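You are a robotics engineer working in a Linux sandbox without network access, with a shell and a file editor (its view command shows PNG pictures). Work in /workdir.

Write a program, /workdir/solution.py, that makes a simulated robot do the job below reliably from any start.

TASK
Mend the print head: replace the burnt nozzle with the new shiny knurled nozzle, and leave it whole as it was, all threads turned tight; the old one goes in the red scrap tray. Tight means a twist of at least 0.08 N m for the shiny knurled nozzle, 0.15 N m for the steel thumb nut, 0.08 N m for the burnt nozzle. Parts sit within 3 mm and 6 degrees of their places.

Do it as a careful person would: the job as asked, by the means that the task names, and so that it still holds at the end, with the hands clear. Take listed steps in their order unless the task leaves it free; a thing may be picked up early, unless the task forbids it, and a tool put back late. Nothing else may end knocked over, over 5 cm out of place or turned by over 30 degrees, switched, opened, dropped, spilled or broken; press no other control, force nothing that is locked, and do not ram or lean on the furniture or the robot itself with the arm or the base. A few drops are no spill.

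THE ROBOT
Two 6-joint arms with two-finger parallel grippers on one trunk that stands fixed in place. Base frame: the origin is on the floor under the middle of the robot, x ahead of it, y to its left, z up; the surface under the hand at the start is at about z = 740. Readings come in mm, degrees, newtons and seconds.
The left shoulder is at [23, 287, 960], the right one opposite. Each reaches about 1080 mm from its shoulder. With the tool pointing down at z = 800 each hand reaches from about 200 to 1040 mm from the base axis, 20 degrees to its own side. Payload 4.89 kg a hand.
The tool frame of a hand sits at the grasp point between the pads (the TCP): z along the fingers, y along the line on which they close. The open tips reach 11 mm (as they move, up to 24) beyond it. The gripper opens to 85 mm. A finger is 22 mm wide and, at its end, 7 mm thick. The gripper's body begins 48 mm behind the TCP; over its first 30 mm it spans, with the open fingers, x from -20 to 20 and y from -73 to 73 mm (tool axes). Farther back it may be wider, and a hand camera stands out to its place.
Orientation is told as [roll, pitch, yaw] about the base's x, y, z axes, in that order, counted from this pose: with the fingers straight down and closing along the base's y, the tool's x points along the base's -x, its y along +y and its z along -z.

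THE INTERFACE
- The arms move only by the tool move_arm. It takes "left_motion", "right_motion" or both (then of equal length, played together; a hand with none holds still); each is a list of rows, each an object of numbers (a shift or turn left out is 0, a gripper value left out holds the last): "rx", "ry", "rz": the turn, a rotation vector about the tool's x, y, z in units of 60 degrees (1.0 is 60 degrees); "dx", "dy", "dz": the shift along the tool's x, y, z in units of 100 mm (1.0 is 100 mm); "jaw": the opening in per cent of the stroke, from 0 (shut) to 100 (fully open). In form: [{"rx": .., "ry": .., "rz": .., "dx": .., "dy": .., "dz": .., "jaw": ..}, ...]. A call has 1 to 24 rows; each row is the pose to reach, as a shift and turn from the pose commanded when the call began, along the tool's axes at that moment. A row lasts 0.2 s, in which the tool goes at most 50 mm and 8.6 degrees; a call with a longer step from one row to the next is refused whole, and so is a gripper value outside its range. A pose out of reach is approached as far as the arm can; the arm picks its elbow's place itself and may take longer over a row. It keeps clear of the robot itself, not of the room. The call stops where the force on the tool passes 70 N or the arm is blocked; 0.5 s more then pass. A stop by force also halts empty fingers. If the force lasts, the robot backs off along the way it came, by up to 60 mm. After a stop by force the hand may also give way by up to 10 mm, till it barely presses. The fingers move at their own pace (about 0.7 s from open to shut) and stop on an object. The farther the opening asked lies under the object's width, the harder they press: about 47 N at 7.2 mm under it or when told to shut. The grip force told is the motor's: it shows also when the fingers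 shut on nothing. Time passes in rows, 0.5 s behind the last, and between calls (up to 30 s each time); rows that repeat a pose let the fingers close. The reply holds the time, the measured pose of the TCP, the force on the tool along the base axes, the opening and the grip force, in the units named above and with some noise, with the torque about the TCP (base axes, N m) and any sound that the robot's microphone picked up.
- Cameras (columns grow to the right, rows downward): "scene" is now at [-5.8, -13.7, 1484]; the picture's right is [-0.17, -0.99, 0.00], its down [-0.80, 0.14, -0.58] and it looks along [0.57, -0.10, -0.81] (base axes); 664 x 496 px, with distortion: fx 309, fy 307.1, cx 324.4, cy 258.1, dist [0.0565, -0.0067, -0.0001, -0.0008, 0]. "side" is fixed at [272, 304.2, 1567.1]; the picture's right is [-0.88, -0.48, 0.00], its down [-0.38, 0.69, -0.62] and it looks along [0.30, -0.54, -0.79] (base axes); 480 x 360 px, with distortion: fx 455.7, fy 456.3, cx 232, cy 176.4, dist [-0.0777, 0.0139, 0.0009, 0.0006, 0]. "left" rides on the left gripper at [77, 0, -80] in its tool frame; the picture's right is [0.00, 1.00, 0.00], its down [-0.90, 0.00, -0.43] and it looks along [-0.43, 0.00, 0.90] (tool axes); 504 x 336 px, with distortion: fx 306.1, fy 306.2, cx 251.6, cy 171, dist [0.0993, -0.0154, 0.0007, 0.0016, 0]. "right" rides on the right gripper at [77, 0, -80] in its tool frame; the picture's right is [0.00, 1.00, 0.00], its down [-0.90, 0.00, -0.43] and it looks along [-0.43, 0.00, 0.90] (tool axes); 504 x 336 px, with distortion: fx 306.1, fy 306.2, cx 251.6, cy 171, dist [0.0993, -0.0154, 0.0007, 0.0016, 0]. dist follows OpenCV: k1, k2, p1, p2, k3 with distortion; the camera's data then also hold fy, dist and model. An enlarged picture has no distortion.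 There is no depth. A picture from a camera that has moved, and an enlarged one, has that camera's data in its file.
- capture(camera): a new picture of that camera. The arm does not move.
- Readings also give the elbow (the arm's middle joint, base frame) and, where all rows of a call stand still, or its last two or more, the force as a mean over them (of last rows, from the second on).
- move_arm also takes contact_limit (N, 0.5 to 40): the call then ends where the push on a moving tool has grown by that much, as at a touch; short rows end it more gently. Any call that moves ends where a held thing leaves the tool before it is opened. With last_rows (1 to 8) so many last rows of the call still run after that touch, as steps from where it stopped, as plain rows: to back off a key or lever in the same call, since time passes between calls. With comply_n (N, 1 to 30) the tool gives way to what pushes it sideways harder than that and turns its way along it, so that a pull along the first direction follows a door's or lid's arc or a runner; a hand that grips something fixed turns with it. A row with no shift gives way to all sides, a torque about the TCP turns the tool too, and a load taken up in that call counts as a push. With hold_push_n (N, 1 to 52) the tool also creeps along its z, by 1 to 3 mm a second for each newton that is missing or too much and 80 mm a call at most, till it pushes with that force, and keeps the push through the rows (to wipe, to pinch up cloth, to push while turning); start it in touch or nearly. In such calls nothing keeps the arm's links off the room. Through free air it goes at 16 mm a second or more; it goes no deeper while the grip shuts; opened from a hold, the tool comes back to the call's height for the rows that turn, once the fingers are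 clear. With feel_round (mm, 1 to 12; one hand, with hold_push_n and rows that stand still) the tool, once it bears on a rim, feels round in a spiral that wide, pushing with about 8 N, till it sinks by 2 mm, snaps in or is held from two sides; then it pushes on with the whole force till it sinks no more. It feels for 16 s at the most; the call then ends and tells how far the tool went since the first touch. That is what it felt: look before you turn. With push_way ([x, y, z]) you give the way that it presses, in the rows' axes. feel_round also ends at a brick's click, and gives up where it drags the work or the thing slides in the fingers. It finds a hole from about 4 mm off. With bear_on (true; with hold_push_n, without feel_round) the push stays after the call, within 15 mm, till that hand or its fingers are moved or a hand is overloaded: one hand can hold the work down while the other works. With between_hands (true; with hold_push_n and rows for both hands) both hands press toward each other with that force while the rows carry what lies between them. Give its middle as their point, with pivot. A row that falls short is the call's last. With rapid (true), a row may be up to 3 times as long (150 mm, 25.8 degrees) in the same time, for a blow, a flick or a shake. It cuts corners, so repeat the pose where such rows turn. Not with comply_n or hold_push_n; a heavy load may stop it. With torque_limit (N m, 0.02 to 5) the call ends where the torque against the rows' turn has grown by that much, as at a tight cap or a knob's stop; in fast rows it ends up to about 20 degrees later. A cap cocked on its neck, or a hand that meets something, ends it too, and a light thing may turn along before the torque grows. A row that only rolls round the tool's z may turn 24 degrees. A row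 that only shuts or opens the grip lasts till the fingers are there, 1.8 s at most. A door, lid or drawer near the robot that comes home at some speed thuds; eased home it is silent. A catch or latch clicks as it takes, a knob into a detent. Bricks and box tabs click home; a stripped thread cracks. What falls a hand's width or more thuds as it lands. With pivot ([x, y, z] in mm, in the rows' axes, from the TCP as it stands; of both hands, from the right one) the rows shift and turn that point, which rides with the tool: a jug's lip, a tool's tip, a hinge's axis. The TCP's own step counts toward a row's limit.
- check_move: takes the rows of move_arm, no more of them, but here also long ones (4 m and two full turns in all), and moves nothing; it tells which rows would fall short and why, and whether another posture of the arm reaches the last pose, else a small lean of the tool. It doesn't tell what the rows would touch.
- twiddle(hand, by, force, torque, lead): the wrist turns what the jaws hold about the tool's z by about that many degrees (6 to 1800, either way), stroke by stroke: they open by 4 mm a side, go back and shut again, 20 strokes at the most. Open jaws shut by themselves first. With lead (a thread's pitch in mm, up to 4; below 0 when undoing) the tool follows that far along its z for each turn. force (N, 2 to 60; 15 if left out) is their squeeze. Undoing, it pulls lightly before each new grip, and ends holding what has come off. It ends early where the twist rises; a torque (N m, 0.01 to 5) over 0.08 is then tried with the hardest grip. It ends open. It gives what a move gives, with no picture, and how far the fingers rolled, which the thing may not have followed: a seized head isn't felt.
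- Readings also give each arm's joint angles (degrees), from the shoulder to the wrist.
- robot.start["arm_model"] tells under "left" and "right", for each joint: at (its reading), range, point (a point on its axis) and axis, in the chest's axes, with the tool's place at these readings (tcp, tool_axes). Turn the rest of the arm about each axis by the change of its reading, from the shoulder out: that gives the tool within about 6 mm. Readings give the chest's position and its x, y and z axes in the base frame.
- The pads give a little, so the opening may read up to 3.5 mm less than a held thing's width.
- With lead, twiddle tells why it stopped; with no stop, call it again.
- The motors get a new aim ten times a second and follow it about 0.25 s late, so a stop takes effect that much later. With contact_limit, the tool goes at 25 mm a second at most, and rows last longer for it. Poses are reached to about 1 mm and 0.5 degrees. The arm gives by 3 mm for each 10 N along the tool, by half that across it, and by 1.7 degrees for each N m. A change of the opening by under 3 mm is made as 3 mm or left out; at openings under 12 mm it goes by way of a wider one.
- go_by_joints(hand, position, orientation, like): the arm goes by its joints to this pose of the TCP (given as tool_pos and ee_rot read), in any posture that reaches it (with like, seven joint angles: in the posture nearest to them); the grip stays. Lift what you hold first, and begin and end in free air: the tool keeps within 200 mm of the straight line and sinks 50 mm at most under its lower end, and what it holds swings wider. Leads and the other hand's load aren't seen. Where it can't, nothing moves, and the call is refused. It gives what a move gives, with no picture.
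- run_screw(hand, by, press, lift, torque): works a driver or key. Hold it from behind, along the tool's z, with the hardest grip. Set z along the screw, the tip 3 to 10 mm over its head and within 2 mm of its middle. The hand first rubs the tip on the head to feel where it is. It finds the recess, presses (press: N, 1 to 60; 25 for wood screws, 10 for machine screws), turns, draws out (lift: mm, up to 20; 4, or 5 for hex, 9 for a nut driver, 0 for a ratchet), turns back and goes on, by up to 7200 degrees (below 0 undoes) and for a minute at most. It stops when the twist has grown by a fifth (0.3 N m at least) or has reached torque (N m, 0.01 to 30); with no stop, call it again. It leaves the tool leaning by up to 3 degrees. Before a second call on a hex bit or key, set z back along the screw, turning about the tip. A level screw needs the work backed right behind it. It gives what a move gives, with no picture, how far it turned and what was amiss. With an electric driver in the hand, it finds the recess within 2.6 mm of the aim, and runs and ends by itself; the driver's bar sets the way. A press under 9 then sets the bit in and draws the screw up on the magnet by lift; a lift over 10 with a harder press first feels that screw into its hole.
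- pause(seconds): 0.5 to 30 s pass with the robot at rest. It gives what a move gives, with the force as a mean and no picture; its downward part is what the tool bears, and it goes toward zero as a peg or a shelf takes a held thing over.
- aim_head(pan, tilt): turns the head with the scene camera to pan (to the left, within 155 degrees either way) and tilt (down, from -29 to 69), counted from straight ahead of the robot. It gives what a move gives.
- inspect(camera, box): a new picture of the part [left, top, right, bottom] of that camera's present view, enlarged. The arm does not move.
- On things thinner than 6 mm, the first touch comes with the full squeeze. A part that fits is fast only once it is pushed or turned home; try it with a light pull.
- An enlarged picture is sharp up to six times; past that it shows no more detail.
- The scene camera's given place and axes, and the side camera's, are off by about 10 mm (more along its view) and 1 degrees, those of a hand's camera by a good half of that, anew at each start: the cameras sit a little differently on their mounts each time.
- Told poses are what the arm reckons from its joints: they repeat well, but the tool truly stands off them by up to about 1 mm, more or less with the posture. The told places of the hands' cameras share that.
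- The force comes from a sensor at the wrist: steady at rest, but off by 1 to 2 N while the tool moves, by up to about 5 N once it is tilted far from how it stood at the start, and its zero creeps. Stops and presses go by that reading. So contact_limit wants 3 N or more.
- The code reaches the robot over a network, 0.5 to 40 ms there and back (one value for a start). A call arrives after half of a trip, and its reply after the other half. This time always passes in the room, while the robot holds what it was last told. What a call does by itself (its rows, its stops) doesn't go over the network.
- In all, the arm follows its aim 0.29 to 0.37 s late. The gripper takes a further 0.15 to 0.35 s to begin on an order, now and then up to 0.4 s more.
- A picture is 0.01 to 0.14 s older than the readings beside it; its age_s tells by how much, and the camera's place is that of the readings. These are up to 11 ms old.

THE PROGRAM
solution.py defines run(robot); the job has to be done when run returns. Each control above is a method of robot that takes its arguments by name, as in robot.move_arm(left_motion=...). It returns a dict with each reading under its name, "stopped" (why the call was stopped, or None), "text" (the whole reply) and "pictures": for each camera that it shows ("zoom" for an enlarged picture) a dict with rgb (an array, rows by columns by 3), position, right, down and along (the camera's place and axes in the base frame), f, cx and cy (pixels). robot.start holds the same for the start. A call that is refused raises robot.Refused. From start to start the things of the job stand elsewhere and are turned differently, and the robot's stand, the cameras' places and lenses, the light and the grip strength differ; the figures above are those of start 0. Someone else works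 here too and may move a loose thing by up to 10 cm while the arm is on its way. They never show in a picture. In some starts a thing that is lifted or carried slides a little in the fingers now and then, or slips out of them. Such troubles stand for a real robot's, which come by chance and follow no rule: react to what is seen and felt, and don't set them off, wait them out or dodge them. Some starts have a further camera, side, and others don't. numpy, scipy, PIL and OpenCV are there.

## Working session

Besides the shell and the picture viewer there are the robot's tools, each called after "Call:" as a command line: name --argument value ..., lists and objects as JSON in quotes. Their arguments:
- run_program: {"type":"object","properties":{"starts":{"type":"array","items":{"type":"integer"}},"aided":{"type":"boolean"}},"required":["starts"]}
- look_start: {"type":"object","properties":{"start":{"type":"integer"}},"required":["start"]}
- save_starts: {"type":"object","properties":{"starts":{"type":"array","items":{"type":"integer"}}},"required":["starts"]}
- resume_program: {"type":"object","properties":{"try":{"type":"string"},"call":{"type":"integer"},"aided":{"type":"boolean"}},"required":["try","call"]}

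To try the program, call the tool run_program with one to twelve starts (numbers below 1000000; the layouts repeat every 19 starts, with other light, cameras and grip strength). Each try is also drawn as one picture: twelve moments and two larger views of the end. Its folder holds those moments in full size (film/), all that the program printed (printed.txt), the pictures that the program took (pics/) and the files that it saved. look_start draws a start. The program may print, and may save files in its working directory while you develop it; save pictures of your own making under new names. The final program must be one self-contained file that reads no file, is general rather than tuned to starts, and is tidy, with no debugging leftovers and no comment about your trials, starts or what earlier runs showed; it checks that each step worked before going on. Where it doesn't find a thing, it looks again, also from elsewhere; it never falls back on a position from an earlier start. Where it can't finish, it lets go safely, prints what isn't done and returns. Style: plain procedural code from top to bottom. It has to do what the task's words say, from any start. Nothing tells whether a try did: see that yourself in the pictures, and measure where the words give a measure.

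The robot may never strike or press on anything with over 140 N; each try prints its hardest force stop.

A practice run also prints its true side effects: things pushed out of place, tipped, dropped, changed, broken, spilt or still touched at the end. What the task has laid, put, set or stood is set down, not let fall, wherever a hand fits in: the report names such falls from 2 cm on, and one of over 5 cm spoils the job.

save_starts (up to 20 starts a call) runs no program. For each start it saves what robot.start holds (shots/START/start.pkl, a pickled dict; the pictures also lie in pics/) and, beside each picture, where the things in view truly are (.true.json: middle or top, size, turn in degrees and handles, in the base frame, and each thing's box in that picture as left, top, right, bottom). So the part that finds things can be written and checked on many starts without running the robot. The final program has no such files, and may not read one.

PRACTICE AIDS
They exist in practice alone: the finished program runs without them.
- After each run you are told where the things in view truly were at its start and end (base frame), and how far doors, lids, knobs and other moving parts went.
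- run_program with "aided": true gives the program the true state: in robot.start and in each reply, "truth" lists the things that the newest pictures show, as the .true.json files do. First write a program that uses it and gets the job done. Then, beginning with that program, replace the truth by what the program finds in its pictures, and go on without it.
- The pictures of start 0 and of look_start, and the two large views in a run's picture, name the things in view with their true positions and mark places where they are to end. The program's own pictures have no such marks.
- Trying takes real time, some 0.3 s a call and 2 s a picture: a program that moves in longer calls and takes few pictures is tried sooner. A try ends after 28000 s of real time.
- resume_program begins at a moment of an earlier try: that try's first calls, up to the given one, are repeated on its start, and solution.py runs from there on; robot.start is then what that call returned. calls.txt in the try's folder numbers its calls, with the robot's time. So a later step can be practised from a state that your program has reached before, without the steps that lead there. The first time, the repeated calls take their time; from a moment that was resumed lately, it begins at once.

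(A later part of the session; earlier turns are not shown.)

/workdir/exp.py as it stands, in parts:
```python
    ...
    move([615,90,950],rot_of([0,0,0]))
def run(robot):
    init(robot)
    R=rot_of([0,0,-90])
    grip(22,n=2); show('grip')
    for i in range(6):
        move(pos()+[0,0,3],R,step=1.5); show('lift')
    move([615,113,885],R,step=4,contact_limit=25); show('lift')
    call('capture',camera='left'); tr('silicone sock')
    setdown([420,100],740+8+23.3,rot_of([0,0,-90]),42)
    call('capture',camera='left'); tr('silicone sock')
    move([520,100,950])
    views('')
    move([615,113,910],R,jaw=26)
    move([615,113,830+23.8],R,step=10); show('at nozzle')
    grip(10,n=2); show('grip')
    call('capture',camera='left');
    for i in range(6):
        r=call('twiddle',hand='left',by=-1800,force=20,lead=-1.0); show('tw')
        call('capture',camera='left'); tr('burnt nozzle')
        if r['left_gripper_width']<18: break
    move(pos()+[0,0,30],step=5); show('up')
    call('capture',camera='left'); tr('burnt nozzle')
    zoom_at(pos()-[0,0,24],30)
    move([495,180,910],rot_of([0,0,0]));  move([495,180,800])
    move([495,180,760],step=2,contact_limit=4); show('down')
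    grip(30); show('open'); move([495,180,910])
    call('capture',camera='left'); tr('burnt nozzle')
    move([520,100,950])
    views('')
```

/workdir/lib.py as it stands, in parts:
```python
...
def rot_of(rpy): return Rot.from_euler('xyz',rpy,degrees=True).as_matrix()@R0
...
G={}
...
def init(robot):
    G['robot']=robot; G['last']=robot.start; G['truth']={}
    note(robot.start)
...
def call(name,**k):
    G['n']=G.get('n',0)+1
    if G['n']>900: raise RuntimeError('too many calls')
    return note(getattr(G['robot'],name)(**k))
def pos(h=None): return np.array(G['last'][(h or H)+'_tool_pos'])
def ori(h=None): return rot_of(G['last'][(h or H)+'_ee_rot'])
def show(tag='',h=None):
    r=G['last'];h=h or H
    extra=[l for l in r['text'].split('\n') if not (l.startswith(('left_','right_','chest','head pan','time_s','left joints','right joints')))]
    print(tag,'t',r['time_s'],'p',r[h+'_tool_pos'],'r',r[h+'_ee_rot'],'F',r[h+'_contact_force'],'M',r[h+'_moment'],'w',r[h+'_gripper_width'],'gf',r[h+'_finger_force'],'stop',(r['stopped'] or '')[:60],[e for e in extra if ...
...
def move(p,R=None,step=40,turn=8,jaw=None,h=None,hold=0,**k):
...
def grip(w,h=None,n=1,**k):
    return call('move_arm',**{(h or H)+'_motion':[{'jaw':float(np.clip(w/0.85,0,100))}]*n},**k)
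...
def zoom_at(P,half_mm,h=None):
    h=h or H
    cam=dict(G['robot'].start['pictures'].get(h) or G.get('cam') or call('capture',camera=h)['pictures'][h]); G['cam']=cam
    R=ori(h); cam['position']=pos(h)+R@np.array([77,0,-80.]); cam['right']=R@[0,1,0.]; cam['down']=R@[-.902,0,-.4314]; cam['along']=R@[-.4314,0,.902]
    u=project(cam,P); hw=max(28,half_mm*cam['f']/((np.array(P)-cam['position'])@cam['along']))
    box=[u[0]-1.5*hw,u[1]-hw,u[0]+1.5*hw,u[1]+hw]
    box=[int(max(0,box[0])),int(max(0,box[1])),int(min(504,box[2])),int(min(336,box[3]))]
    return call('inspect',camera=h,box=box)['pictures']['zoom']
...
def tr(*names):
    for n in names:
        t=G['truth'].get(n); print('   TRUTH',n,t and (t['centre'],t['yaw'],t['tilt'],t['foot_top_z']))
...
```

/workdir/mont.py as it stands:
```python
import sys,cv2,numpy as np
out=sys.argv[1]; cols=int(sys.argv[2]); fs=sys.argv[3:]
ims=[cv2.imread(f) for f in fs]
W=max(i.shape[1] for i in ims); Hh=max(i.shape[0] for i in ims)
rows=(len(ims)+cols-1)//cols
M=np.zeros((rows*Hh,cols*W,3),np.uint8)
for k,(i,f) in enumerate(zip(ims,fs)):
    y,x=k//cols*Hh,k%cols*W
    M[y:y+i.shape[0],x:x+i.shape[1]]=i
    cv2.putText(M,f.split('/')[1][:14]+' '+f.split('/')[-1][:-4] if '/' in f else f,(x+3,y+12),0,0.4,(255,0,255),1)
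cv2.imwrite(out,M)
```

Call:
resume_program --try "runs/009_start1" --call 46 --aided true

```text
start 1: the program ran to its end; ended at 418 s after 48 calls; force stops 0; side effects: none; picture: runs/010_start1/film.png
truly, at the start (base frame, mm): cooling duct middle [615.0, 90.0, 824.0], turned -90.0 degrees; shiny knurled nozzle middle [489.0, 79.0, 747.0], turned 51.0 degrees; silicone sock middle [615.0, 113.0, 831.0], turned -90.0 degrees; steel thumb nut middle [615.0, 59.0, 826.0], turned -90.0 degrees; burnt nozzle middle [615.0, 113.0, 831.0], turned -90.0 degrees; red scrap tray top [495.0, 180.0, 744.0], turned -90.0 degrees; sun gear middle [542.0, -130.0, 776.0], turned -90.0 degrees; planet gear middle [473.0, -170.0, 751.0], turned -79.0 degrees; planet gear middle [473.0, -95.0, 751.0], turned -90.0 degrees; hand crank middle [540.0, -227.0, 757.0], turned -94.0 degrees; ring gear middle [660.0, -140.0, 746.0], turned -90.0 degrees; planet gear middle [473.0, -245.0, 751.0], turned -68.0 degrees; nozzle stand middle [500.0, 5.0, 752.0], turned -90.0 degrees; scrap tray middle [495.0, 180.0, 752.0], turned -90.0 degrees; gearbox base middle [655.0, -326.0, 769.0], turned -90.0 degrees
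truly, at the end (base frame, mm): cooling duct middle [611.0, 198.0, 754.0], turned -90.0 degrees; shiny knurled nozzle middle [489.0, 79.0, 747.0], turned 51.0 degrees; silicone sock middle [421.0, 99.0, 752.0], turned -90.0 degrees; steel thumb nut middle [561.0, -30.0, 747.0], turned -179.0 degrees; burnt nozzle middle [496.0, 179.0, 761.0], turned -180.0 degrees; red scrap tray top [495.0, 180.0, 744.0], turned -90.0 degrees; nozzle stand middle [500.0, 5.0, 752.0], turned -90.0 degrees; scrap tray middle [495.0, 180.0, 752.0], turned -90.0 degrees; sun gear middle [542.0, -130.0, 776.0], turned -90.0 degrees; planet gear middle [473.0, -95.0, 751.0], turned -90.0 degrees; print head leaflet middle [898.0, 26.0, 873.0], turned -87.0 degrees; ring gear middle [660.0, -140.0, 746.0], turned -90.0 degrees; planet gear middle [473.0, -170.0, 751.0], turned -79.0 degrees; skate bearing middle [470.0, -483.0, 755.0], turned -90.0 degrees; bearing stand middle [470.0, -510.0, 748.0], turned -90.0 degrees; brass thumb nut middle [545.0, -525.0, 748.0], turned 90.0 degrees
] M [0.0, -0.03, -0.03] w 25.9 gf 13.3 stop  []
lift t 245.2 p [615.2, 113.0, 861.8] r [-0.2, 0.0, -90.0] F [-0.3, 0.3, -0.8] M [-0.03, -0.03, -0.03] w 25.9 gf 12.9 stop  []
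lift t 246.2 p [615.4, 113.0, 865.0] r [-0.2, 0.0, -90.0] F [0.2, 0.2, -0.3] M [-0.04, 0.01, -0.02] w 25.9 gf 13.4 stop  []
lift t 247.3 p [615.1, 112.9, 867.8] r [0.3, 0.1, -90.0] F [-0.6, 0.0, -0.7] M [0.01, -0.07, -0.01] w 25.9 gf 13.2 stop  []
lift t 248.9 p [615.3, 113.2, 885.1] r [-0.1, 0.0, -90.0] F [0.2, 0.1, -0.7] M [0.01, 0.03, -0.01] w 25.9 gf 12.8 stop  []
   TRUTH silicone sock ([616.0, 113.0, 866.0], -90.0, 0, [853.0, 878.0])
above t 252.9 p [420.3, 99.2, 779.3] r [0.2, -0.1, -90.0] F [-0.4, 0.3, 0.2] M [-0.03, -0.06, 0.01] w 25.9 gf 13.1 stop  []
down t 254.9 p [420.5, 99.4, 772.0] r [0.1, -0.1, -90.0] F [-0.2, 0.1, 0.7] M [-0.01, -0.02, 0.0] w 25.9 gf 13.4 stop stopped in row 7 (left hand): the force on the tool changed  []
open t 256.2 p [420.5, 99.4, 772.0] r [0.1, -0.1, -90.0] F [-0.1, 0.4, 0.1] M [-0.04, -0.02, 0.0] w 42.4 gf 0.1 stop  []
   TRUTH silicone sock ([421.0, 99.0, 752.0], -90.0, 0, [740.0, 765.0])
at nozzle t 272.1 p [615.8, 112.7, 853.6] r [0.0, 0.2, -90.0] F [0.1, 0.0, 0.3] M [0.01, 0.01, 0.01] w 26.4 gf 0.0 stop  []
grip t 274.2 p [614.8, 113.7, 853.8] r [-0.2, 0.3, -90.0] F [-3.9, 2.1, 1.2] M [0.06, -0.01, 0.02] w 14.7 gf 17.2 stop  []
tw t 336.5 p [614.6, 113.5, 855.5] r [0.2, -0.7, 130.1] F [-0.2, 0.2, -0.1] M [-0.02, -0.04, 0.0] w 22.4 gf 0.1 stop  ['fingers rolled: -761.0', 'strokes: 6']
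   TRUTH burnt nozzle ([615.0, 113.0, 833.0], -50.0, 0, [816.0, 849.0])
tw t 396.2 p [615.3, 113.0, 862.4] r [0.7, -0.4, 130.1] F [-0.7, 0.3, -0.7] M [-0.02, -0.09, -0.02] w 14.7 gf 44.2 stop it has come off its thread and is still held ['fingers rolled: -720.0', 'strokes: 5', 'stopped: it has come off its thread and is still held']
   TRUTH burnt nozzle ([615.0, 113.0, 839.0], -50.0, 1, [823.0, 856.0])
up t 398.3 p [615.5, 112.4, 892.4] r [0.7, -0.4, 130.1] F [-0.4, 0.3, -0.7] M [-0.02, -0.07, -0.03] w 14.7 gf 43.9 stop  []
   TRUTH burnt nozzle ([615.0, 113.0, 870.0], -50.0, 1, [853.0, 886.0])
down t 406.3 p [495.2, 179.5, 783.5] r [0.0, 0.0, 0.4] F [-0.8, 0.1, 0.6] M [-0.01, -0.09, 0.0] w 14.7 gf 43.8 stop stopped in row 11 (left hand): the force on the tool changed []
open t 408.0 p [495.1, 179.6, 783.5] r [0.0, 0.0, -0.1] F [-0.5, 0.3, 0.7] M [-0.03, -0.08, 0.01] w 30.4 gf 0.0 stop  []
   TRUTH burnt nozzle ([496.0, 179.0, 761.0], -180.0, 0, [744.0, 777.0])
```

```bash
cd /workdir; head -5 runs/010_start1/printed.txt | cut -c1-200; ls runs/010_start1/pics/*.png; cat runs/010_start1/calls.txt | tail -30| tr '\n' ';'; python3 mont.py m.png 3 $(ls runs/010_start1/pics/*.png | tail -12 | sed -n '1,5p;9,12p')
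```

```text
grip t 240.6 p [614.6, 112.8, 850.0] r [0.1, 0.1, -90.1] F [-3.7, 0.0, 0.5] M [-0.02, -0.01, 0.02] w 25.9 gf 13.0 stop  []
lift t 241.8 p [614.6, 112.9, 850.0] r [0.0, 0.0, -90.1] F [-2.7, -0.7, -6.7] M [-0.02, -0.08, 0.03] w 25.9 gf 13.3 stop  []
lift t 242.9 p [615.0, 113.1, 855.6] r [-0.2, 0.0, -90.1] F [-3.0, -0.3, -2.9] M [0.0, 0.09, -0.01] w 25.9 gf 13.0 stop  ['heard: pop']
lift t 243.9 p [614.9, 113.1, 858.4] r [0.3, 0.1, -89.5] F [-2.1, -0.1, -1.3] M [0.0, -0.03, -0.03] w 25.9 gf 13.3 stop  []
lift t 245.2 p [615.2, 113.0, 861.8] r [-0.2, 0.0, -90.0] F [-0.3, 0.3, -0.8] M [-0.03, -0.03, -0.03] w 25.9 gf 12.9 stop  []
runs/010_start1/pics/067_left.png
runs/010_start1/pics/075_left.png
runs/010_start1/pics/078_left.png
runs/010_start1/pics/079_zoom.png
runs/010_start1/pics/083_zoom.png
runs/010_start1/pics/088_left.png
runs/010_start1/pics/091_left.png
runs/010_start1/pics/094_left.png
runs/010_start1/pics/096_left.png
runs/010_start1/pics/097_zoom.png
runs/010_start1/pics/103_left.png
runs/010_start1/pics/106_zoom.png
runs/010_start1/pics/109_zoom.png
65 262.1 s capture;66 262.2 s inspect;67 263.2 s move_arm;68 265.7 s move_arm;69 265.7 s inspect;70 267.1 s move_arm;71 270.2 s move_arm;72 272.1 s move_arm;73 274.2 s move_arm;74 274.2 s capture;75 336.5 s twiddle;76 336.5 s capture;77 396.2 s twiddle;78 396.2 s capture;79 398.3 s move_arm;80 398.3 s capture;81 398.3 s inspect;82 402.4 s move_arm;83 403.6 s move_arm;84 406.3 s move_arm;85 408.0 s move_arm;86 409.4 s move_arm;87 409.4 s capture;88 410.7 s move_arm;89 412.6 s move_arm;90 412.6 s inspect;91 413.6 s move_arm;92 416.1 s move_arm;93 416.1 s inspect;94 417.7 s move_arm;
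```

View /workdir/m.png

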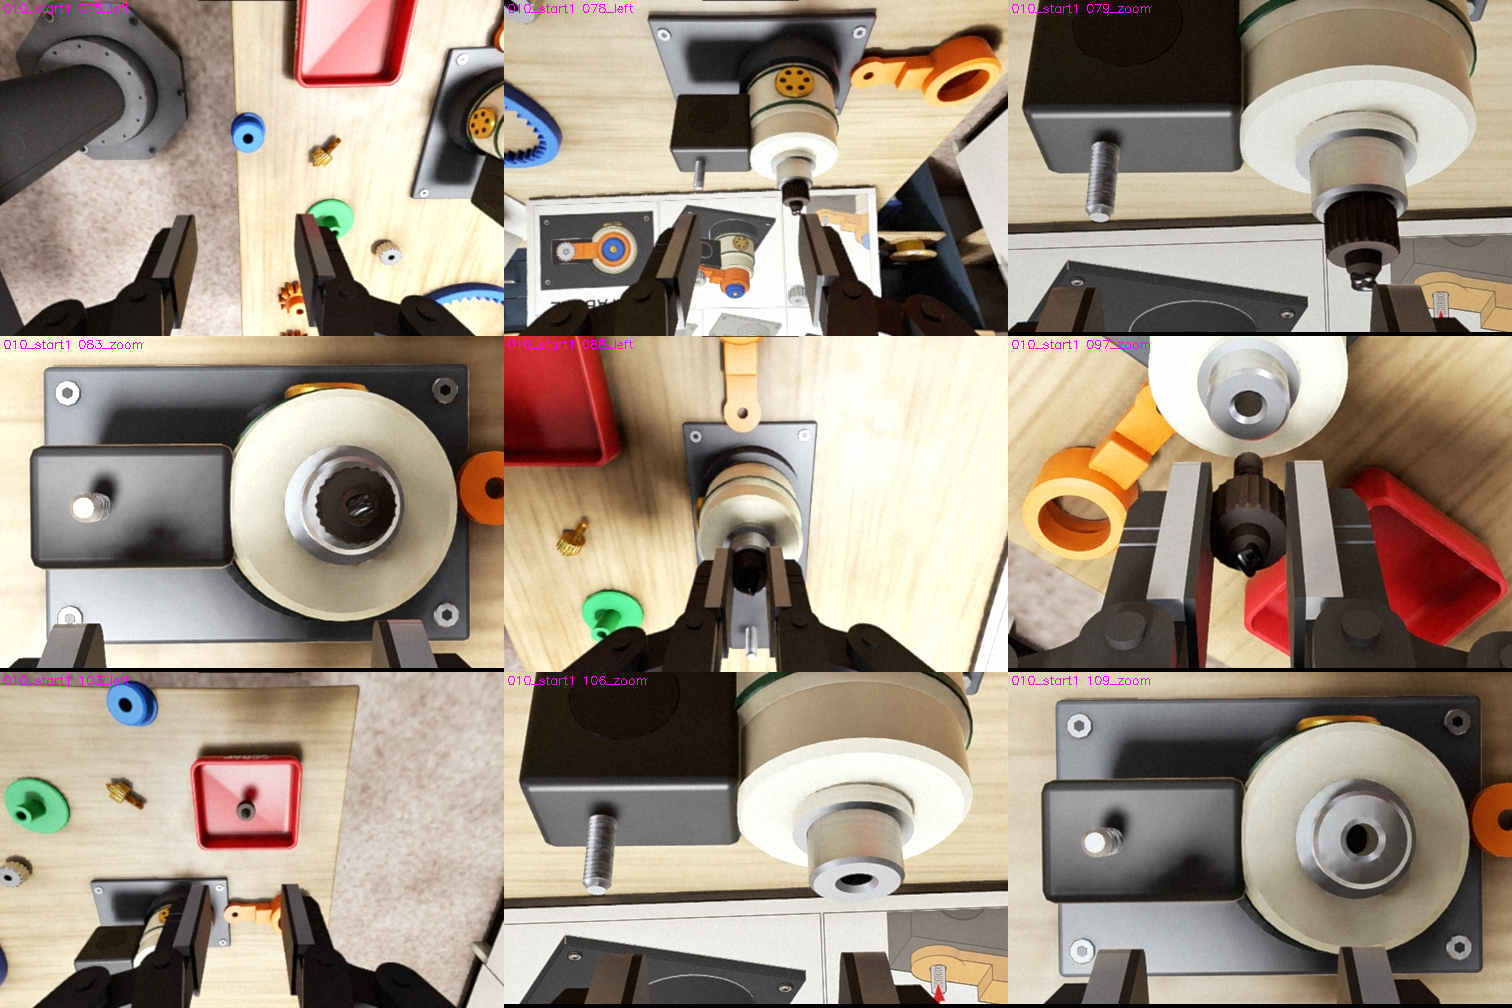

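```bash
cd /workdir; python3 - <<'E'
s=open('exp.py').read()
i=s.index('def run(')
s=s[:i]+'''def J(): print('   J',G['last']['left_joint angles'],G['last']['left_elbow'])
def run(robot):
    init(robot)
    yaw=51; sh=np.array([np.cos(np.radians(yaw)),np.sin(np.radians(yaw)),0])
    R=rot_of([0,0,yaw])
    p=np.array([489,79,765.])-7.5*sh
    move(p+[0,0,150],R,jaw=32); move(p+[0,0,15],R); move(p,R,step=3,contact_limit=5); show('at')
    grip(0,n=2); show('grip')
    zoom_at(pos()-[0,0,18],25)
    move(p+[0,0,170],R); show('up'); tr('shiny knurled nozzle')
    zoom_at(pos()-[0,0,18],25)
    R=rot_of([0,90,60])
    end=np.array([-24,0,17.6])
    move(np.array([615,113,900])-R@end,R); show('level'); J()
    call('capture',camera='left'); tr('shiny knurled nozzle')
    call('capture',camera='scene')
    move(np.array([615,113,836])-R@end,R,step=15,hold=1); show('over'); J()
    call('capture',camera='left'); tr('shiny knurled nozzle')
    zoom_at(np.array([615,113,833]),25)
    call('inspect',camera='scene',box=[200,140,400,290])
    move(np.array([615,113,814])-R@end,R,step=1.5,contact_limit=5); show('in'); print(pos()+ori()@end)
    zoom_at(np.array([615,113,833]),25); tr('shiny knurled nozzle')
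    grip(30); show('open')
    move(pos()+[0,0,70],R); 
    call('capture',camera='left'); tr('shiny knurled nozzle')
    R=rot_of([0,0,60])
    move([615,113,930],R,jaw=26)
    move([615,113,834+23.8],R,step=10); show('at nozzle')
    zoom_at(np.array([615,113,833]),25);
    for i in range(4):
        r=call('twiddle',hand='left',by=1800,force=15,lead=1.0,torque=0.12); show('tw')
        call('capture',camera='left'); tr('shiny knurled nozzle')
        if r['stopped']: break
'''
open('exp.py','w').write(s)
E
cat lib.py exp.py > solution.py
```

```text
(no output)
```

Call:
resume_program --try "runs/010_start1" --call 88 --aided true

```text
start 1: the program ran to its end; ended at 545 s after 27 calls; force stops 0; side effects: none; picture: runs/011_start1/film.png
truly, at the start (base frame, mm): cooling duct middle [615.0, 90.0, 824.0], turned -90.0 degrees; shiny knurled nozzle middle [489.0, 79.0, 747.0], turned 51.0 degrees; silicone sock middle [615.0, 113.0, 831.0], turned -90.0 degrees; steel thumb nut middle [615.0, 59.0, 826.0], turned -90.0 degrees; burnt nozzle middle [615.0, 113.0, 831.0], turned -90.0 degrees; red scrap tray top [495.0, 180.0, 744.0], turned -90.0 degrees; sun gear middle [542.0, -130.0, 776.0], turned -90.0 degrees; planet gear middle [473.0, -170.0, 751.0], turned -79.0 degrees; planet gear middle [473.0, -95.0, 751.0], turned -90.0 degrees; hand crank middle [540.0, -227.0, 757.0], turned -94.0 degrees; ring gear middle [660.0, -140.0, 746.0], turned -90.0 degrees; planet gear middle [473.0, -245.0, 751.0], turned -68.0 degrees; nozzle stand middle [500.0, 5.0, 752.0], turned -90.0 degrees; scrap tray middle [495.0, 180.0, 752.0], turned -90.0 degrees; gearbox base middle [655.0, -326.0, 769.0], turned -90.0 degrees
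truly, at the end (base frame, mm): cooling duct middle [611.0, 198.0, 754.0], turned -90.0 degrees; shiny knurled nozzle middle [615.0, 113.0, 831.0], turned 61.0 degrees; silicone sock middle [421.0, 99.0, 752.0], turned -90.0 degrees; steel thumb nut middle [561.0, -30.0, 747.0], turned -179.0 degrees; burnt nozzle middle [496.0, 179.0, 761.0], turned -180.0 degrees; red scrap tray top [495.0, 180.0, 744.0], turned -90.0 degrees; scrap tray middle [495.0, 180.0, 752.0], turned -90.0 degrees; nozzle stand middle [500.0, 5.0, 752.0], turned -90.0 degrees; sun gear middle [542.0, -130.0, 776.0], turned -90.0 degrees; planet gear middle [473.0, -95.0, 751.0], turned -90.0 degrees; ring gear middle [660.0, -140.0, 746.0], turned -90.0 degrees; print head leaflet middle [898.0, 26.0, 873.0], turned -87.0 degrees; planet gear middle [473.0, -170.0, 751.0], turned -79.0 degrees; skate bearing middle [470.0, -483.0, 755.0], turned -90.0 degrees; bearing stand middle [470.0, -510.0, 748.0], turned -90.0 degrees; brass thumb nut middle [545.0, -525.0, 748.0], turned 90.0 degrees
at t 416.1 p [484.4, 72.6, 764.9] r [-0.1, 0.1, 51.0] F [-0.3, 0.0, 0.4] M [0.0, -0.02, 0.0] w 30.4 gf 0.0 stop  []
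grip t 417.5 p [484.5, 72.5, 765.0] r [0.3, -0.2, 51.0] F [-0.2, 0.0, 0.5] M [0.0, -0.03, 0.01] w 14.7 gf 44.4 stop  []
up t 419.2 p [482.7, 74.7, 934.4] r [0.0, 0.1, 51.0] F [-0.5, -0.4, -0.8] M [0.06, -0.06, -0.03] w 14.7 gf 43.5 stop  []
   TRUTH shiny knurled nozzle ([488.0, 80.0, 917.0], -24.0, 90, [909.0, 925.0])
level t 422.4 p [625.6, 128.1, 923.9] r [-90.2, 89.7, -29.8] F [-0.5, 3.1, 0.1] M [0.1, -0.07, 0.31] w 14.7 gf 43.8 stop  []
   J [-4.4, 52.4, 0.0, 67.5, 29.9, 34.0, -0.3] [396.0, 439.0, 1218.9]
   TRUTH shiny knurled nozzle ([617.0, 113.0, 916.0], 59.0, 0, [900.0, 933.0])
over t 424.3 p [622.6, 128.1, 860.6] r [34.4, 89.8, 94.3] F [0.2, 3.2, 0.6] M [0.17, -0.1, 0.22] w 14.7 gf 44.0 stop  []
   J [-4.4, 57.2, 0.0, 68.7, 36.1, 34.4, 0.3] [416.9, 439.7, 1190.9]
   TRUTH shiny knurled nozzle ([614.0, 113.0, 853.0], 59.0, 0, [836.0, 869.0])
in t 428.0 p [623.7, 128.6, 842.5] r [32.5, 89.9, 92.5] F [0.2, 2.7, 1.1] M [0.13, -0.08, 0.25] w 14.7 gf 43.9 stop stopped in row 16 (left hand): the force on the tool changed []
[614.9  113.4  818.47]
   TRUTH shiny knurled nozzle ([615.0, 113.0, 835.0], 59.0, 0, [818.0, 851.0])
open t 429.2 p [623.7, 128.6, 842.5] r [33.0, 89.9, 92.9] F [0.1, 2.9, 0.5] M [0.15, -0.08, 0.23] w 30.1 gf 0.1 stop  []
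   TRUTH shiny knurled nozzle ([615.0, 113.0, 835.0], 59.0, 0, [818.0, 851.0])
at nozzle t 435.6 p [614.6, 112.2, 857.5] r [0.1, 0.3, 60.0] F [-0.3, -0.2, -0.1] M [0.03, -0.05, 0.0] w 25.9 gf 0.0 stop  []
tw t 500.8 p [614.5, 112.9, 854.2] r [-0.6, -0.6, -170.4] F [0.2, 0.4, -0.5] M [-0.05, 0.04, -0.01] w 22.4 gf 0.1 stop  ['fingers rolled: 1130.0', 'strokes: 7']
   TRUTH shiny knurled nozzle ([615.0, 113.0, 831.0], 9.0, 0, [815.0, 848.0])
tw t 544.6 p [614.5, 113.2, 853.9] r [0.1, 0.5, -41.7] F [-0.3, 0.2, -0.3] M [-0.03, -0.03, -0.01] w 22.4 gf 0.1 stop the twist at the wrist rose to the torque asked for ['fingers rolled: 257.0', 'strokes: 5', 'stopped: the twist at the wrist rose to the torque asked for']
   TRUTH shiny knurled nozzle ([615.0, 113.0, 831.0], 61.0, 0, [814.0, 847.0])
```

```bash
cd /workdir; d=$(ls -d runs/* | tail -1); cut -c1-260 $d/printed.txt; python3 mont.py m.png 3 $(ls $d/pics/*.png | head -12)
```

```text
at t 416.1 p [484.4, 72.6, 764.9] r [-0.1, 0.1, 51.0] F [-0.3, 0.0, 0.4] M [0.0, -0.02, 0.0] w 30.4 gf 0.0 stop  []
grip t 417.5 p [484.5, 72.5, 765.0] r [0.3, -0.2, 51.0] F [-0.2, 0.0, 0.5] M [0.0, -0.03, 0.01] w 14.7 gf 44.4 stop  []
up t 419.2 p [482.7, 74.7, 934.4] r [0.0, 0.1, 51.0] F [-0.5, -0.4, -0.8] M [0.06, -0.06, -0.03] w 14.7 gf 43.5 stop  []
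   TRUTH shiny knurled nozzle ([488.0, 80.0, 917.0], -24.0, 90, [909.0, 925.0])
level t 422.4 p [625.6, 128.1, 923.9] r [-90.2, 89.7, -29.8] F [-0.5, 3.1, 0.1] M [0.1, -0.07, 0.31] w 14.7 gf 43.8 stop  []
   J [-4.4, 52.4, 0.0, 67.5, 29.9, 34.0, -0.3] [396.0, 439.0, 1218.9]
   TRUTH shiny knurled nozzle ([617.0, 113.0, 916.0], 59.0, 0, [900.0, 933.0])
over t 424.3 p [622.6, 128.1, 860.6] r [34.4, 89.8, 94.3] F [0.2, 3.2, 0.6] M [0.17, -0.1, 0.22] w 14.7 gf 44.0 stop  []
   J [-4.4, 57.2, 0.0, 68.7, 36.1, 34.4, 0.3] [416.9, 439.7, 1190.9]
   TRUTH shiny knurled nozzle ([614.0, 113.0, 853.0], 59.0, 0, [836.0, 869.0])
in t 428.0 p [623.7, 128.6, 842.5] r [32.5, 89.9, 92.5] F [0.2, 2.7, 1.1] M [0.13, -0.08, 0.25] w 14.7 gf 43.9 stop stopped in row 16 (left hand): the force on the tool changed []
[614.9  113.4  818.47]
   TRUTH shiny knurled nozzle ([615.0, 113.0, 835.0], 59.0, 0, [818.0, 851.0])
open t 429.2 p [623.7, 128.6, 842.5] r [33.0, 89.9, 92.9] F [0.1, 2.9, 0.5] M [0.15, -0.08, 0.23] w 30.1 gf 0.1 stop  []
   TRUTH shiny knurled nozzle ([615.0, 113.0, 835.0], 59.0, 0, [818.0, 851.0])
at nozzle t 435.6 p [614.6, 112.2, 857.5] r [0.1, 0.3, 60.0] F [-0.3, -0.2, -0.1] M [0.03, -0.05, 0.0] w 25.9 gf 0.0 stop  []
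tw t 500.8 p [614.5, 112.9, 854.2] r [-0.6, -0.6, -170.4] F [0.2, 0.4, -0.5] M [-0.05, 0.04, -0.01] w 22.4 gf 0.1 stop  ['fingers rolled: 1130.0', 'strokes: 7']
   TRUTH shiny knurled nozzle ([615.0, 113.0, 831.0], 9.0, 0, [815.0, 848.0])
tw t 544.6 p [614.5, 113.2, 853.9] r [0.1, 0.5, -41.7] F [-0.3, 0.2, -0.3] M [-0.03, -0.03, -0.01] w 22.4 gf 0.1 stop the twist at the wrist rose to the torque asked for ['fingers rolled: 257.0', 'strokes: 5', 'stopped: the twist at the wrist rose to the torqu
   TRUTH shiny knurled nozzle ([615.0, 113.0, 831.0], 61.0, 0, [814.0, 847.0])
```

View /workdir/m.png

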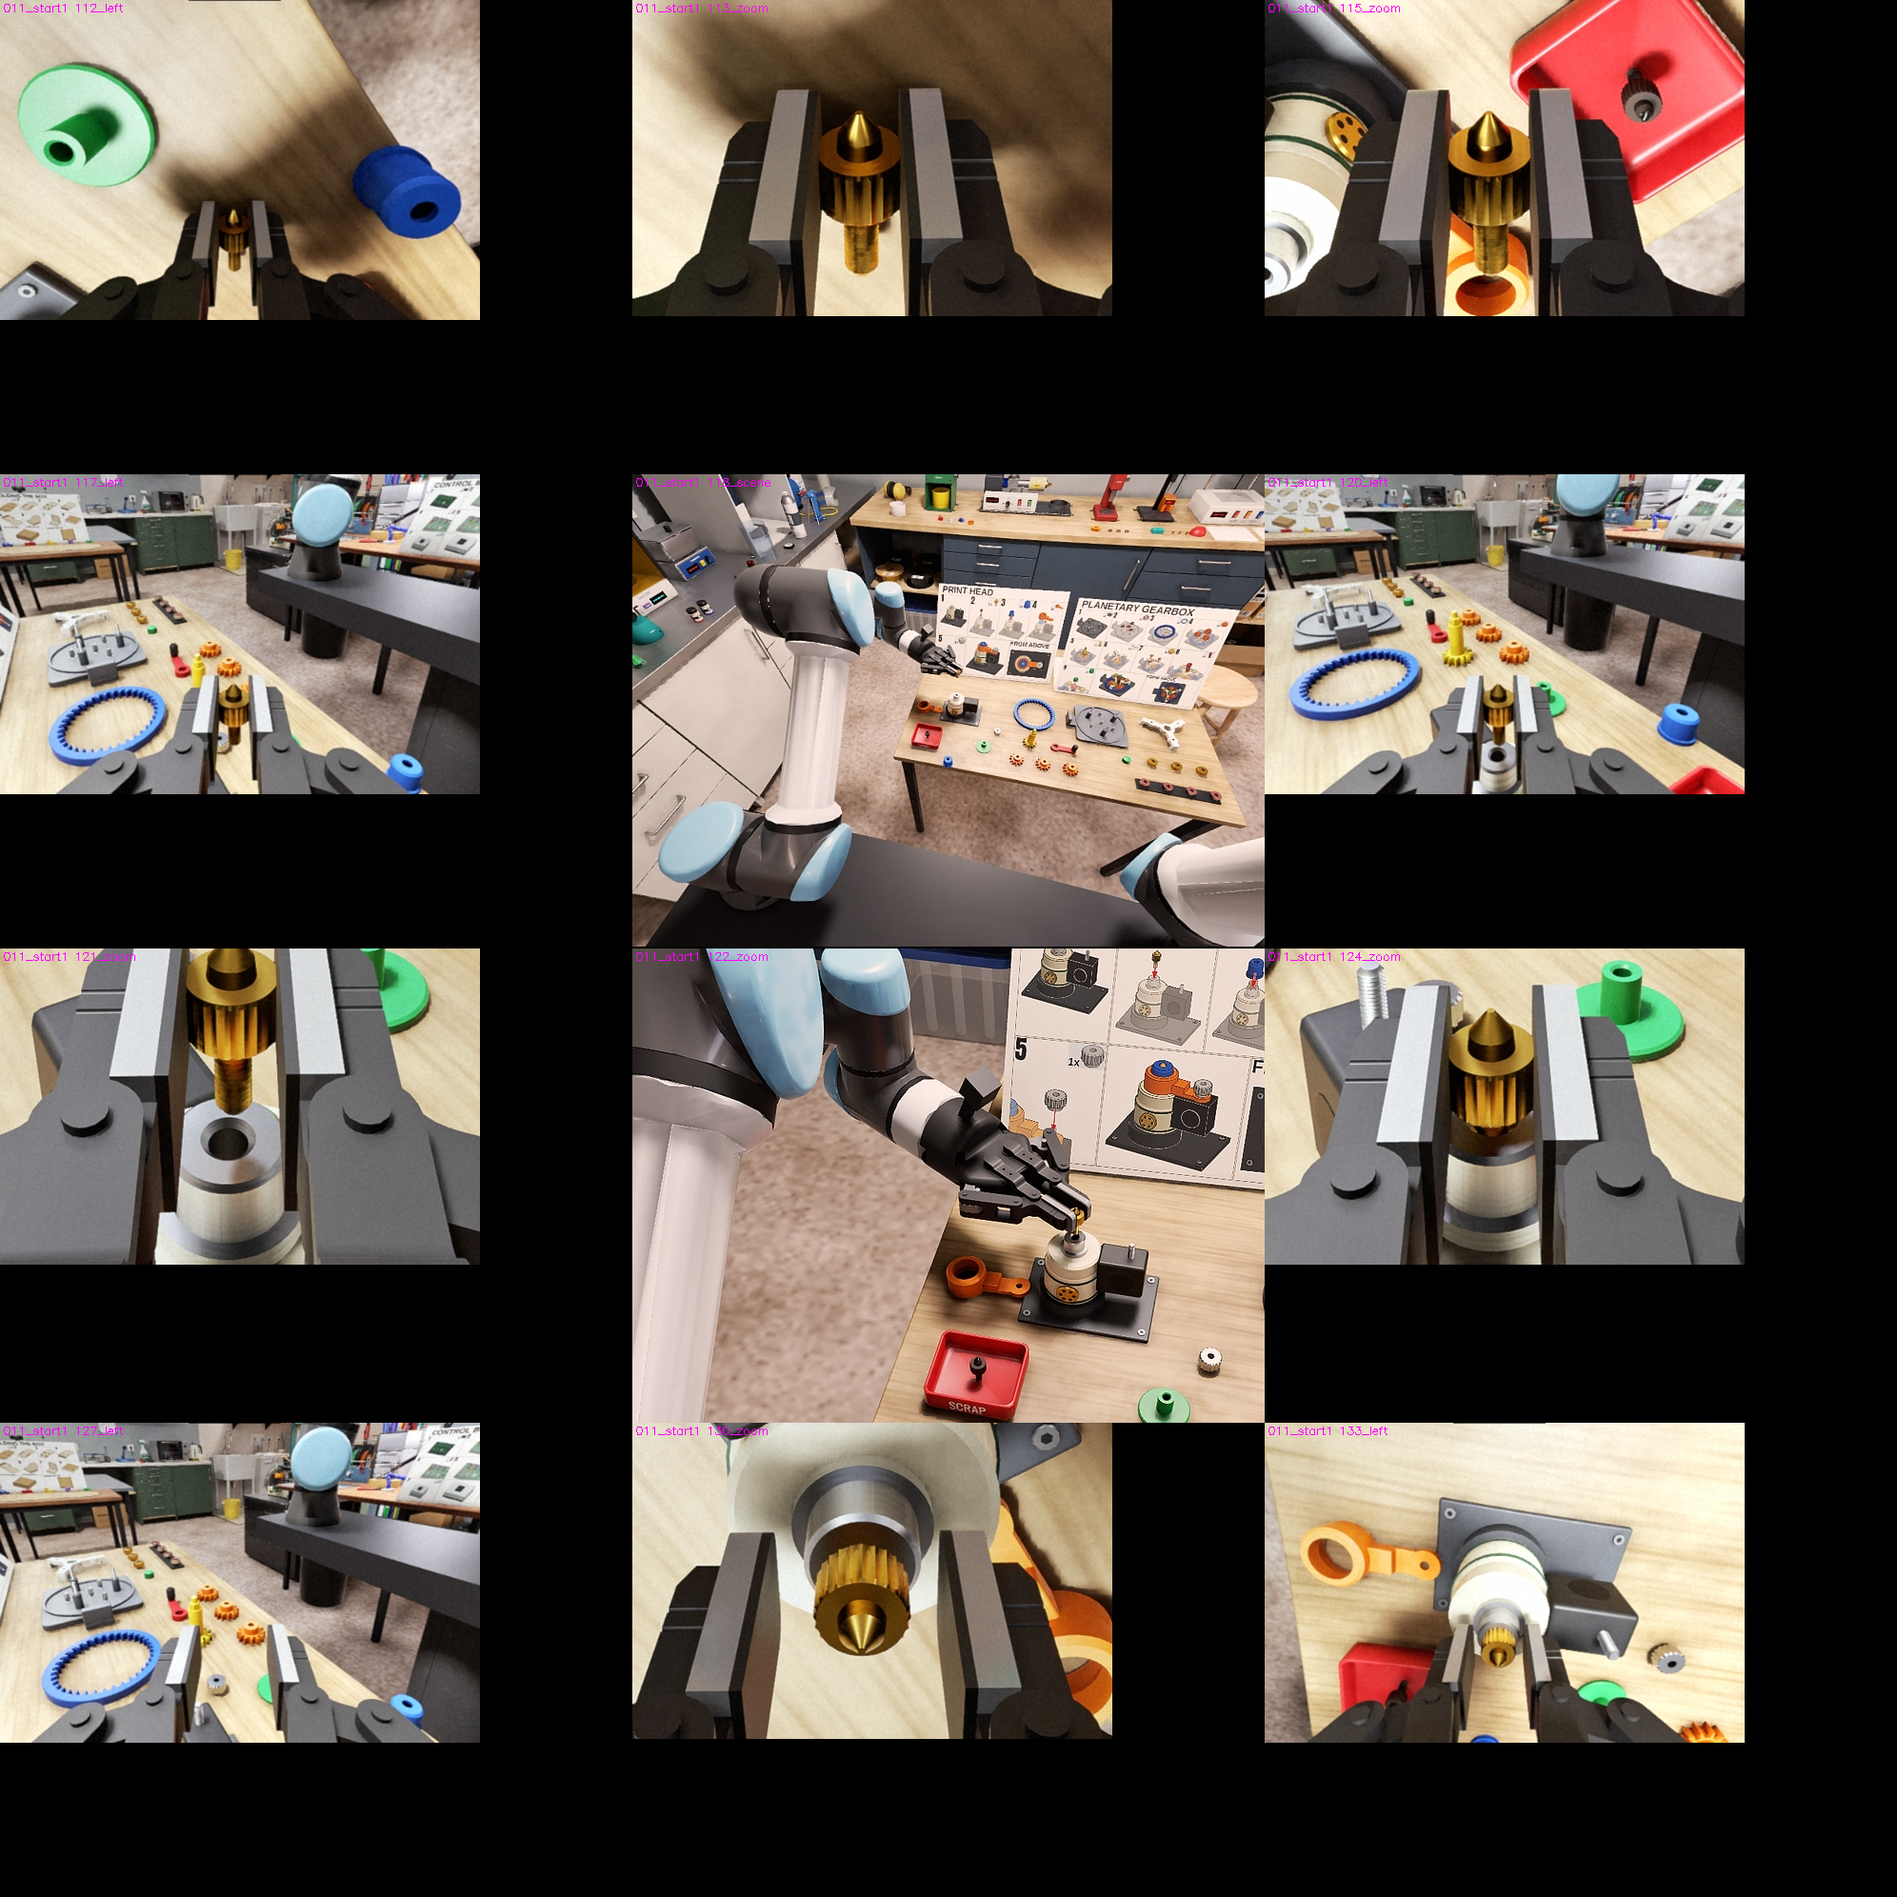

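```bash
cd /workdir; ls runs; tail -8 runs/011_start1/calls.txt; cat lib.py | sed -n 1,200p | wc -l; python3 - <<'E'
s=open('exp.py').read()
i=s.index('def J(')
s=s[:i]+'''def run(robot):
    init(robot)
    move(pos()+[0,0,70])
    R=rot_of([0,0,-90])
    move([421,99,920],R,jaw=42); move([421,99,780],R); move([421,99,772],R,step=4); grip(20,n=2); show('sock')
    move([421,99,920],R); move([615,113,920],R); move([615,113,882],R,step=15,hold=1); show('over')
    call('capture',camera='left'); tr('silicone sock')
    move([615,113,845],R,step=2,contact_limit=5); show('touch')
    for i in range(5):
        move(pos()+[0,0,-2.5-2*0],R,step=1.3,contact_limit=25); show('push')
        if G['last']['left_contact_force'][2]>28: break
    call('capture',camera='left'); tr('silicone sock')
    grip(42); move([615,113,920],R)
    call('capture',camera='left'); tr('silicone sock')
    move([611,221,920],R,jaw=54); move([611,221,780],R); move([611,221,769.5],R,step=4); grip(33,n=2); show('duct')
    move([611,221,920],R); move([615,113,920],R); move([615,113,880],R,step=15,hold=1); show('over')
    call('capture',camera='left'); tr('cooling duct')
    move([615,113,836],R,step=2,contact_limit=5); show('touch')
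    call('capture',camera='left'); tr('cooling duct')
    grip(54); move([615,113,920],R)
    call('capture',camera='left'); tr('cooling duct')
    move([561,-30,920],R,jaw=36); move([561,-30,780],R); move([561,-30,770.5],R,step=4); grip(0,n=2); show('nut')
    move([561,-30,920],R); move([615,59,920],R); move([615,59,868],R,step=15,hold=1); show('over')
    call('capture',camera='left'); tr('steel thumb nut')
    move([615,59,845],R,step=1.5,contact_limit=5); show('touch')
    call('capture',camera='left'); tr('steel thumb nut')
    for i in range(5):
        r=call('twiddle',hand='left',by=1800,force=15,lead=1.0,torque=0.22); show('tw')
        call('capture',camera='left'); tr('steel thumb nut')
        if r['stopped']: break
    move(pos()+[0,0,70])
'''
open('exp.py','w').write(s)
E
cat lib.py exp.py > solution.py
```

```text
002_start1
003_start1
004_start1
005_start1
006_start1
007_start1
008_start1
009_start1
010_start1
011_start1
108 430.3 s capture
109 433.4 s move_arm
110 435.6 s move_arm
111 435.6 s inspect
112 500.8 s twiddle
113 500.9 s capture
114 544.6 s twiddle
115 544.6 s capture
73
```

Call:
resume_program --try "runs/011_start1" --call 115 --aided true

```text
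start 1: the program ran to its end; ended at 762 s after 49 calls; force stops 0; side effects: none; picture: runs/012_start1/film.png
truly, at the start (base frame, mm): cooling duct middle [615.0, 90.0, 824.0], turned -90.0 degrees; shiny knurled nozzle middle [489.0, 79.0, 747.0], turned 51.0 degrees; silicone sock middle [615.0, 113.0, 831.0], turned -90.0 degrees; steel thumb nut middle [615.0, 59.0, 826.0], turned -90.0 degrees; burnt nozzle middle [615.0, 113.0, 831.0], turned -90.0 degrees; red scrap tray top [495.0, 180.0, 744.0], turned -90.0 degrees; sun gear middle [542.0, -130.0, 776.0], turned -90.0 degrees; planet gear middle [473.0, -170.0, 751.0], turned -79.0 degrees; planet gear middle [473.0, -95.0, 751.0], turned -90.0 degrees; hand crank middle [540.0, -227.0, 757.0], turned -94.0 degrees; ring gear middle [660.0, -140.0, 746.0], turned -90.0 degrees; planet gear middle [473.0, -245.0, 751.0], turned -68.0 degrees; nozzle stand middle [500.0, 5.0, 752.0], turned -90.0 degrees; scrap tray middle [495.0, 180.0, 752.0], turned -90.0 degrees; gearbox base middle [655.0, -326.0, 769.0], turned -90.0 degrees
truly, at the end (base frame, mm): cooling duct middle [615.0, 91.0, 824.0], turned -89.0 degrees; shiny knurled nozzle middle [615.0, 113.0, 831.0], turned 61.0 degrees; silicone sock middle [615.0, 113.0, 832.0], turned -90.0 degrees; steel thumb nut middle [615.0, 59.0, 826.0], turned -179.0 degrees; burnt nozzle middle [496.0, 179.0, 761.0], turned -180.0 degrees; red scrap tray top [495.0, 180.0, 744.0], turned -90.0 degrees; nozzle stand middle [500.0, 5.0, 752.0], turned -90.0 degrees; scrap tray middle [495.0, 180.0, 752.0], turned -90.0 degrees; sun gear middle [542.0, -130.0, 776.0], turned -90.0 degrees; ring gear middle [660.0, -140.0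, 746.0], turned -90.0 degrees; planet gear middle [473.0, -95.0, 751.0], turned -90.0 degrees; print head leaflet middle [898.0, 26.0, 873.0], turned -87.0 degrees; planet gear middle [473.0, -170.0, 751.0], turned -79.0 degrees; hand crank middle [540.0, -227.0, 757.0], turned -94.0 degrees; skate bearing middle [470.0, -483.0, 755.0], turned -90.0 degrees; bearing stand middle [470.0, -510.0, 748.0], turned -90.0 degrees
 F [-0.7, 0.2, 0.4] M [0.0, -0.06, -0.02] w 25.9 gf 23.0 stop  []
push t 564.5 p [614.8, 112.7, 850.9] r [-0.2, 0.2, -89.9] F [-1.1, 1.0, 2.6] M [-0.04, -0.03, -0.01] w 25.9 gf 22.5 stop  []
push t 565.6 p [614.8, 112.7, 850.7] r [-0.1, 0.1, -89.9] F [-2.7, 1.2, 9.1] M [0.0, 0.03, -0.01] w 25.9 gf 22.5 stop  []
   TRUTH silicone sock ([615.0, 113.0, 832.0], -90.0, 0, [819.0, 844.0])
   TRUTH silicone sock ([615.0, 113.0, 832.0], -90.0, 0, [819.0, 844.0])
duct t 574.6 p [610.4, 220.8, 769.0] r [0.3, -0.2, -89.8] F [-0.5, 0.2, 0.7] M [-0.01, -0.05, -0.01] w 40.0 gf 26.4 stop  []
over t 578.8 p [615.0, 112.5, 880.1] r [-0.1, 0.0, -89.7] F [-0.3, 0.5, 0.4] M [-0.07, -0.04, 0.01] w 40.0 gf 26.2 stop  []
   TRUTH cooling duct ([615.0, 89.0, 865.0], -90.0, 4, [851.0, 878.0])
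touch t 583.6 p [614.8, 113.3, 845.9] r [0.0, 0.1, -89.8] F [-0.2, 0.2, 1.6] M [0.03, -0.07, 0.01] w 40.0 gf 26.0 stop stopped in row 21 (left hand): the force on the tool changed []
   TRUTH cooling duct ([615.0, 91.0, 833.0], -90.0, 11, [815.0, 851.0])
   TRUTH cooling duct ([615.0, 91.0, 824.0], -89.0, 0, [814.0, 835.0])
nut t 591.9 p [561.5, -30.8, 771.2] r [0.3, 0.0, -90.2] F [-0.6, 0.3, 0.3] M [-0.06, -0.07, -0.01] w 22.1 gf 43.9 stop  []
over t 596.2 p [614.4, 58.8, 868.1] r [-0.2, -0.1, -89.8] F [-0.6, 0.1, 0.2] M [0.0, -0.09, 0.0] w 22.1 gf 43.7 stop  []
   TRUTH steel thumb nut ([615.0, 60.0, 844.0], -179.0, 1, [837.0, 852.0])
touch t 598.8 p [614.5, 58.8, 856.2] r [-0.2, -0.1, -89.8] F [-0.1, 0.1, 0.6] M [-0.04, -0.06, -0.01] w 22.1 gf 43.9 stop stopped in row 10 (left hand): the force on the tool changed []
   TRUTH steel thumb nut ([615.0, 59.0, 832.0], -178.0, 0, [825.0, 840.0])
tw t 661.5 p [614.7, 59.3, 854.4] r [0.7, -0.5, -169.8] F [-0.2, 0.2, 0.1] M [-0.02, -0.04, -0.02] w 32.8 gf 0.0 stop  ['fingers rolled: 980.0', 'strokes: 6']
   TRUTH steel thumb nut ([615.0, 59.0, 830.0], -78.0, 0, [822.0, 837.0])
tw t 724.5 p [614.6, 59.3, 853.3] r [0.0, -0.6, -169.5] F [-0.5, 0.2, 0.1] M [-0.02, -0.07, -0.02] w 33.6 gf 0.2 stop  ['fingers rolled: 900.0', 'strokes: 6']
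   TRUTH steel thumb nut ([615.0, 59.0, 827.0], 103.0, 0, [820.0, 835.0])
tw t 760.8 p [614.8, 59.4, 852.3] r [-0.4, 0.4, -41.9] F [-0.5, 0.2, -0.4] M [-0.04, -0.07, -0.02] w 33.3 gf 0.1 stop the twist at the wrist rose to the torque asked for ['fingers rolled: 278.0', 'strokes: 4', 'stopped: the twist at the wrist rose to the torque asked for']
   TRUTH steel thumb nut ([615.0, 59.0, 826.0], -179.0, 0, [819.0, 834.0])
```

```bash
cd /workdir; d=$(ls -d runs/* | tail -1); head -14 $d/printed.txt | cut -c1-220; python3 mont.py m.png 3 $(ls $d/pics/*.png | head -9)
```

```text
sock t 552.4 p [421.6, 99.2, 772.2] r [-0.1, 0.0, -90.0] F [-0.4, 0.0, 0.5] M [-0.01, -0.05, -0.01] w 20.3 gf 2.2 stop  []
over t 557.0 p [615.2, 112.4, 881.9] r [0.2, -0.3, -89.9] F [-0.5, -0.1, 0.2] M [0.01, -0.06, 0.0] w 20.3 gf 1.2 stop  []
   TRUTH silicone sock ([616.0, 113.0, 862.0], -90.0, 0, [850.0, 875.0])
touch t 560.3 p [614.8, 112.7, 859.8] r [0.1, 0.2, -89.9] F [-0.9, -0.1, 0.1] M [0.0, 0.0, -0.02] w 25.9 gf 22.8 stop stopped in row 14 (left hand): the force on the tool changed []
push t 561.4 p [614.8, 112.8, 857.7] r [0.1, 0.2, -89.9] F [-0.2, 0.3, 0.2] M [-0.05, 0.0, -0.03] w 25.9 gf 22.5 stop  []
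push t 562.4 p [615.1, 112.8, 854.9] r [-0.3, -0.3, -90.4] F [-0.5, -0.1, 0.1] M [0.03, -0.09, -0.01] w 25.9 gf 22.1 stop  []
push t 563.5 p [614.8, 112.6, 852.6] r [0.3, -0.2, -89.9] F [-0.7, 0.2, 0.4] M [0.0, -0.06, -0.02] w 25.9 gf 23.0 stop  []
push t 564.5 p [614.8, 112.7, 850.9] r [-0.2, 0.2, -89.9] F [-1.1, 1.0, 2.6] M [-0.04, -0.03, -0.01] w 25.9 gf 22.5 stop  []
push t 565.6 p [614.8, 112.7, 850.7] r [-0.1, 0.1, -89.9] F [-2.7, 1.2, 9.1] M [0.0, 0.03, -0.01] w 25.9 gf 22.5 stop  []
   TRUTH silicone sock ([615.0, 113.0, 832.0], -90.0, 0, [819.0, 844.0])
   TRUTH silicone sock ([615.0, 113.0, 832.0], -90.0, 0, [819.0, 844.0])
duct t 574.6 p [610.4, 220.8, 769.0] r [0.3, -0.2, -89.8] F [-0.5, 0.2, 0.7] M [-0.01, -0.05, -0.01] w 40.0 gf 26.4 stop  []
over t 578.8 p [615.0, 112.5, 880.1] r [-0.1, 0.0, -89.7] F [-0.3, 0.5, 0.4] M [-0.07, -0.04, 0.01] w 40.0 gf 26.2 stop  []
   TRUTH cooling duct ([615.0, 89.0, 865.0], -90.0, 4, [851.0, 878.0])
```

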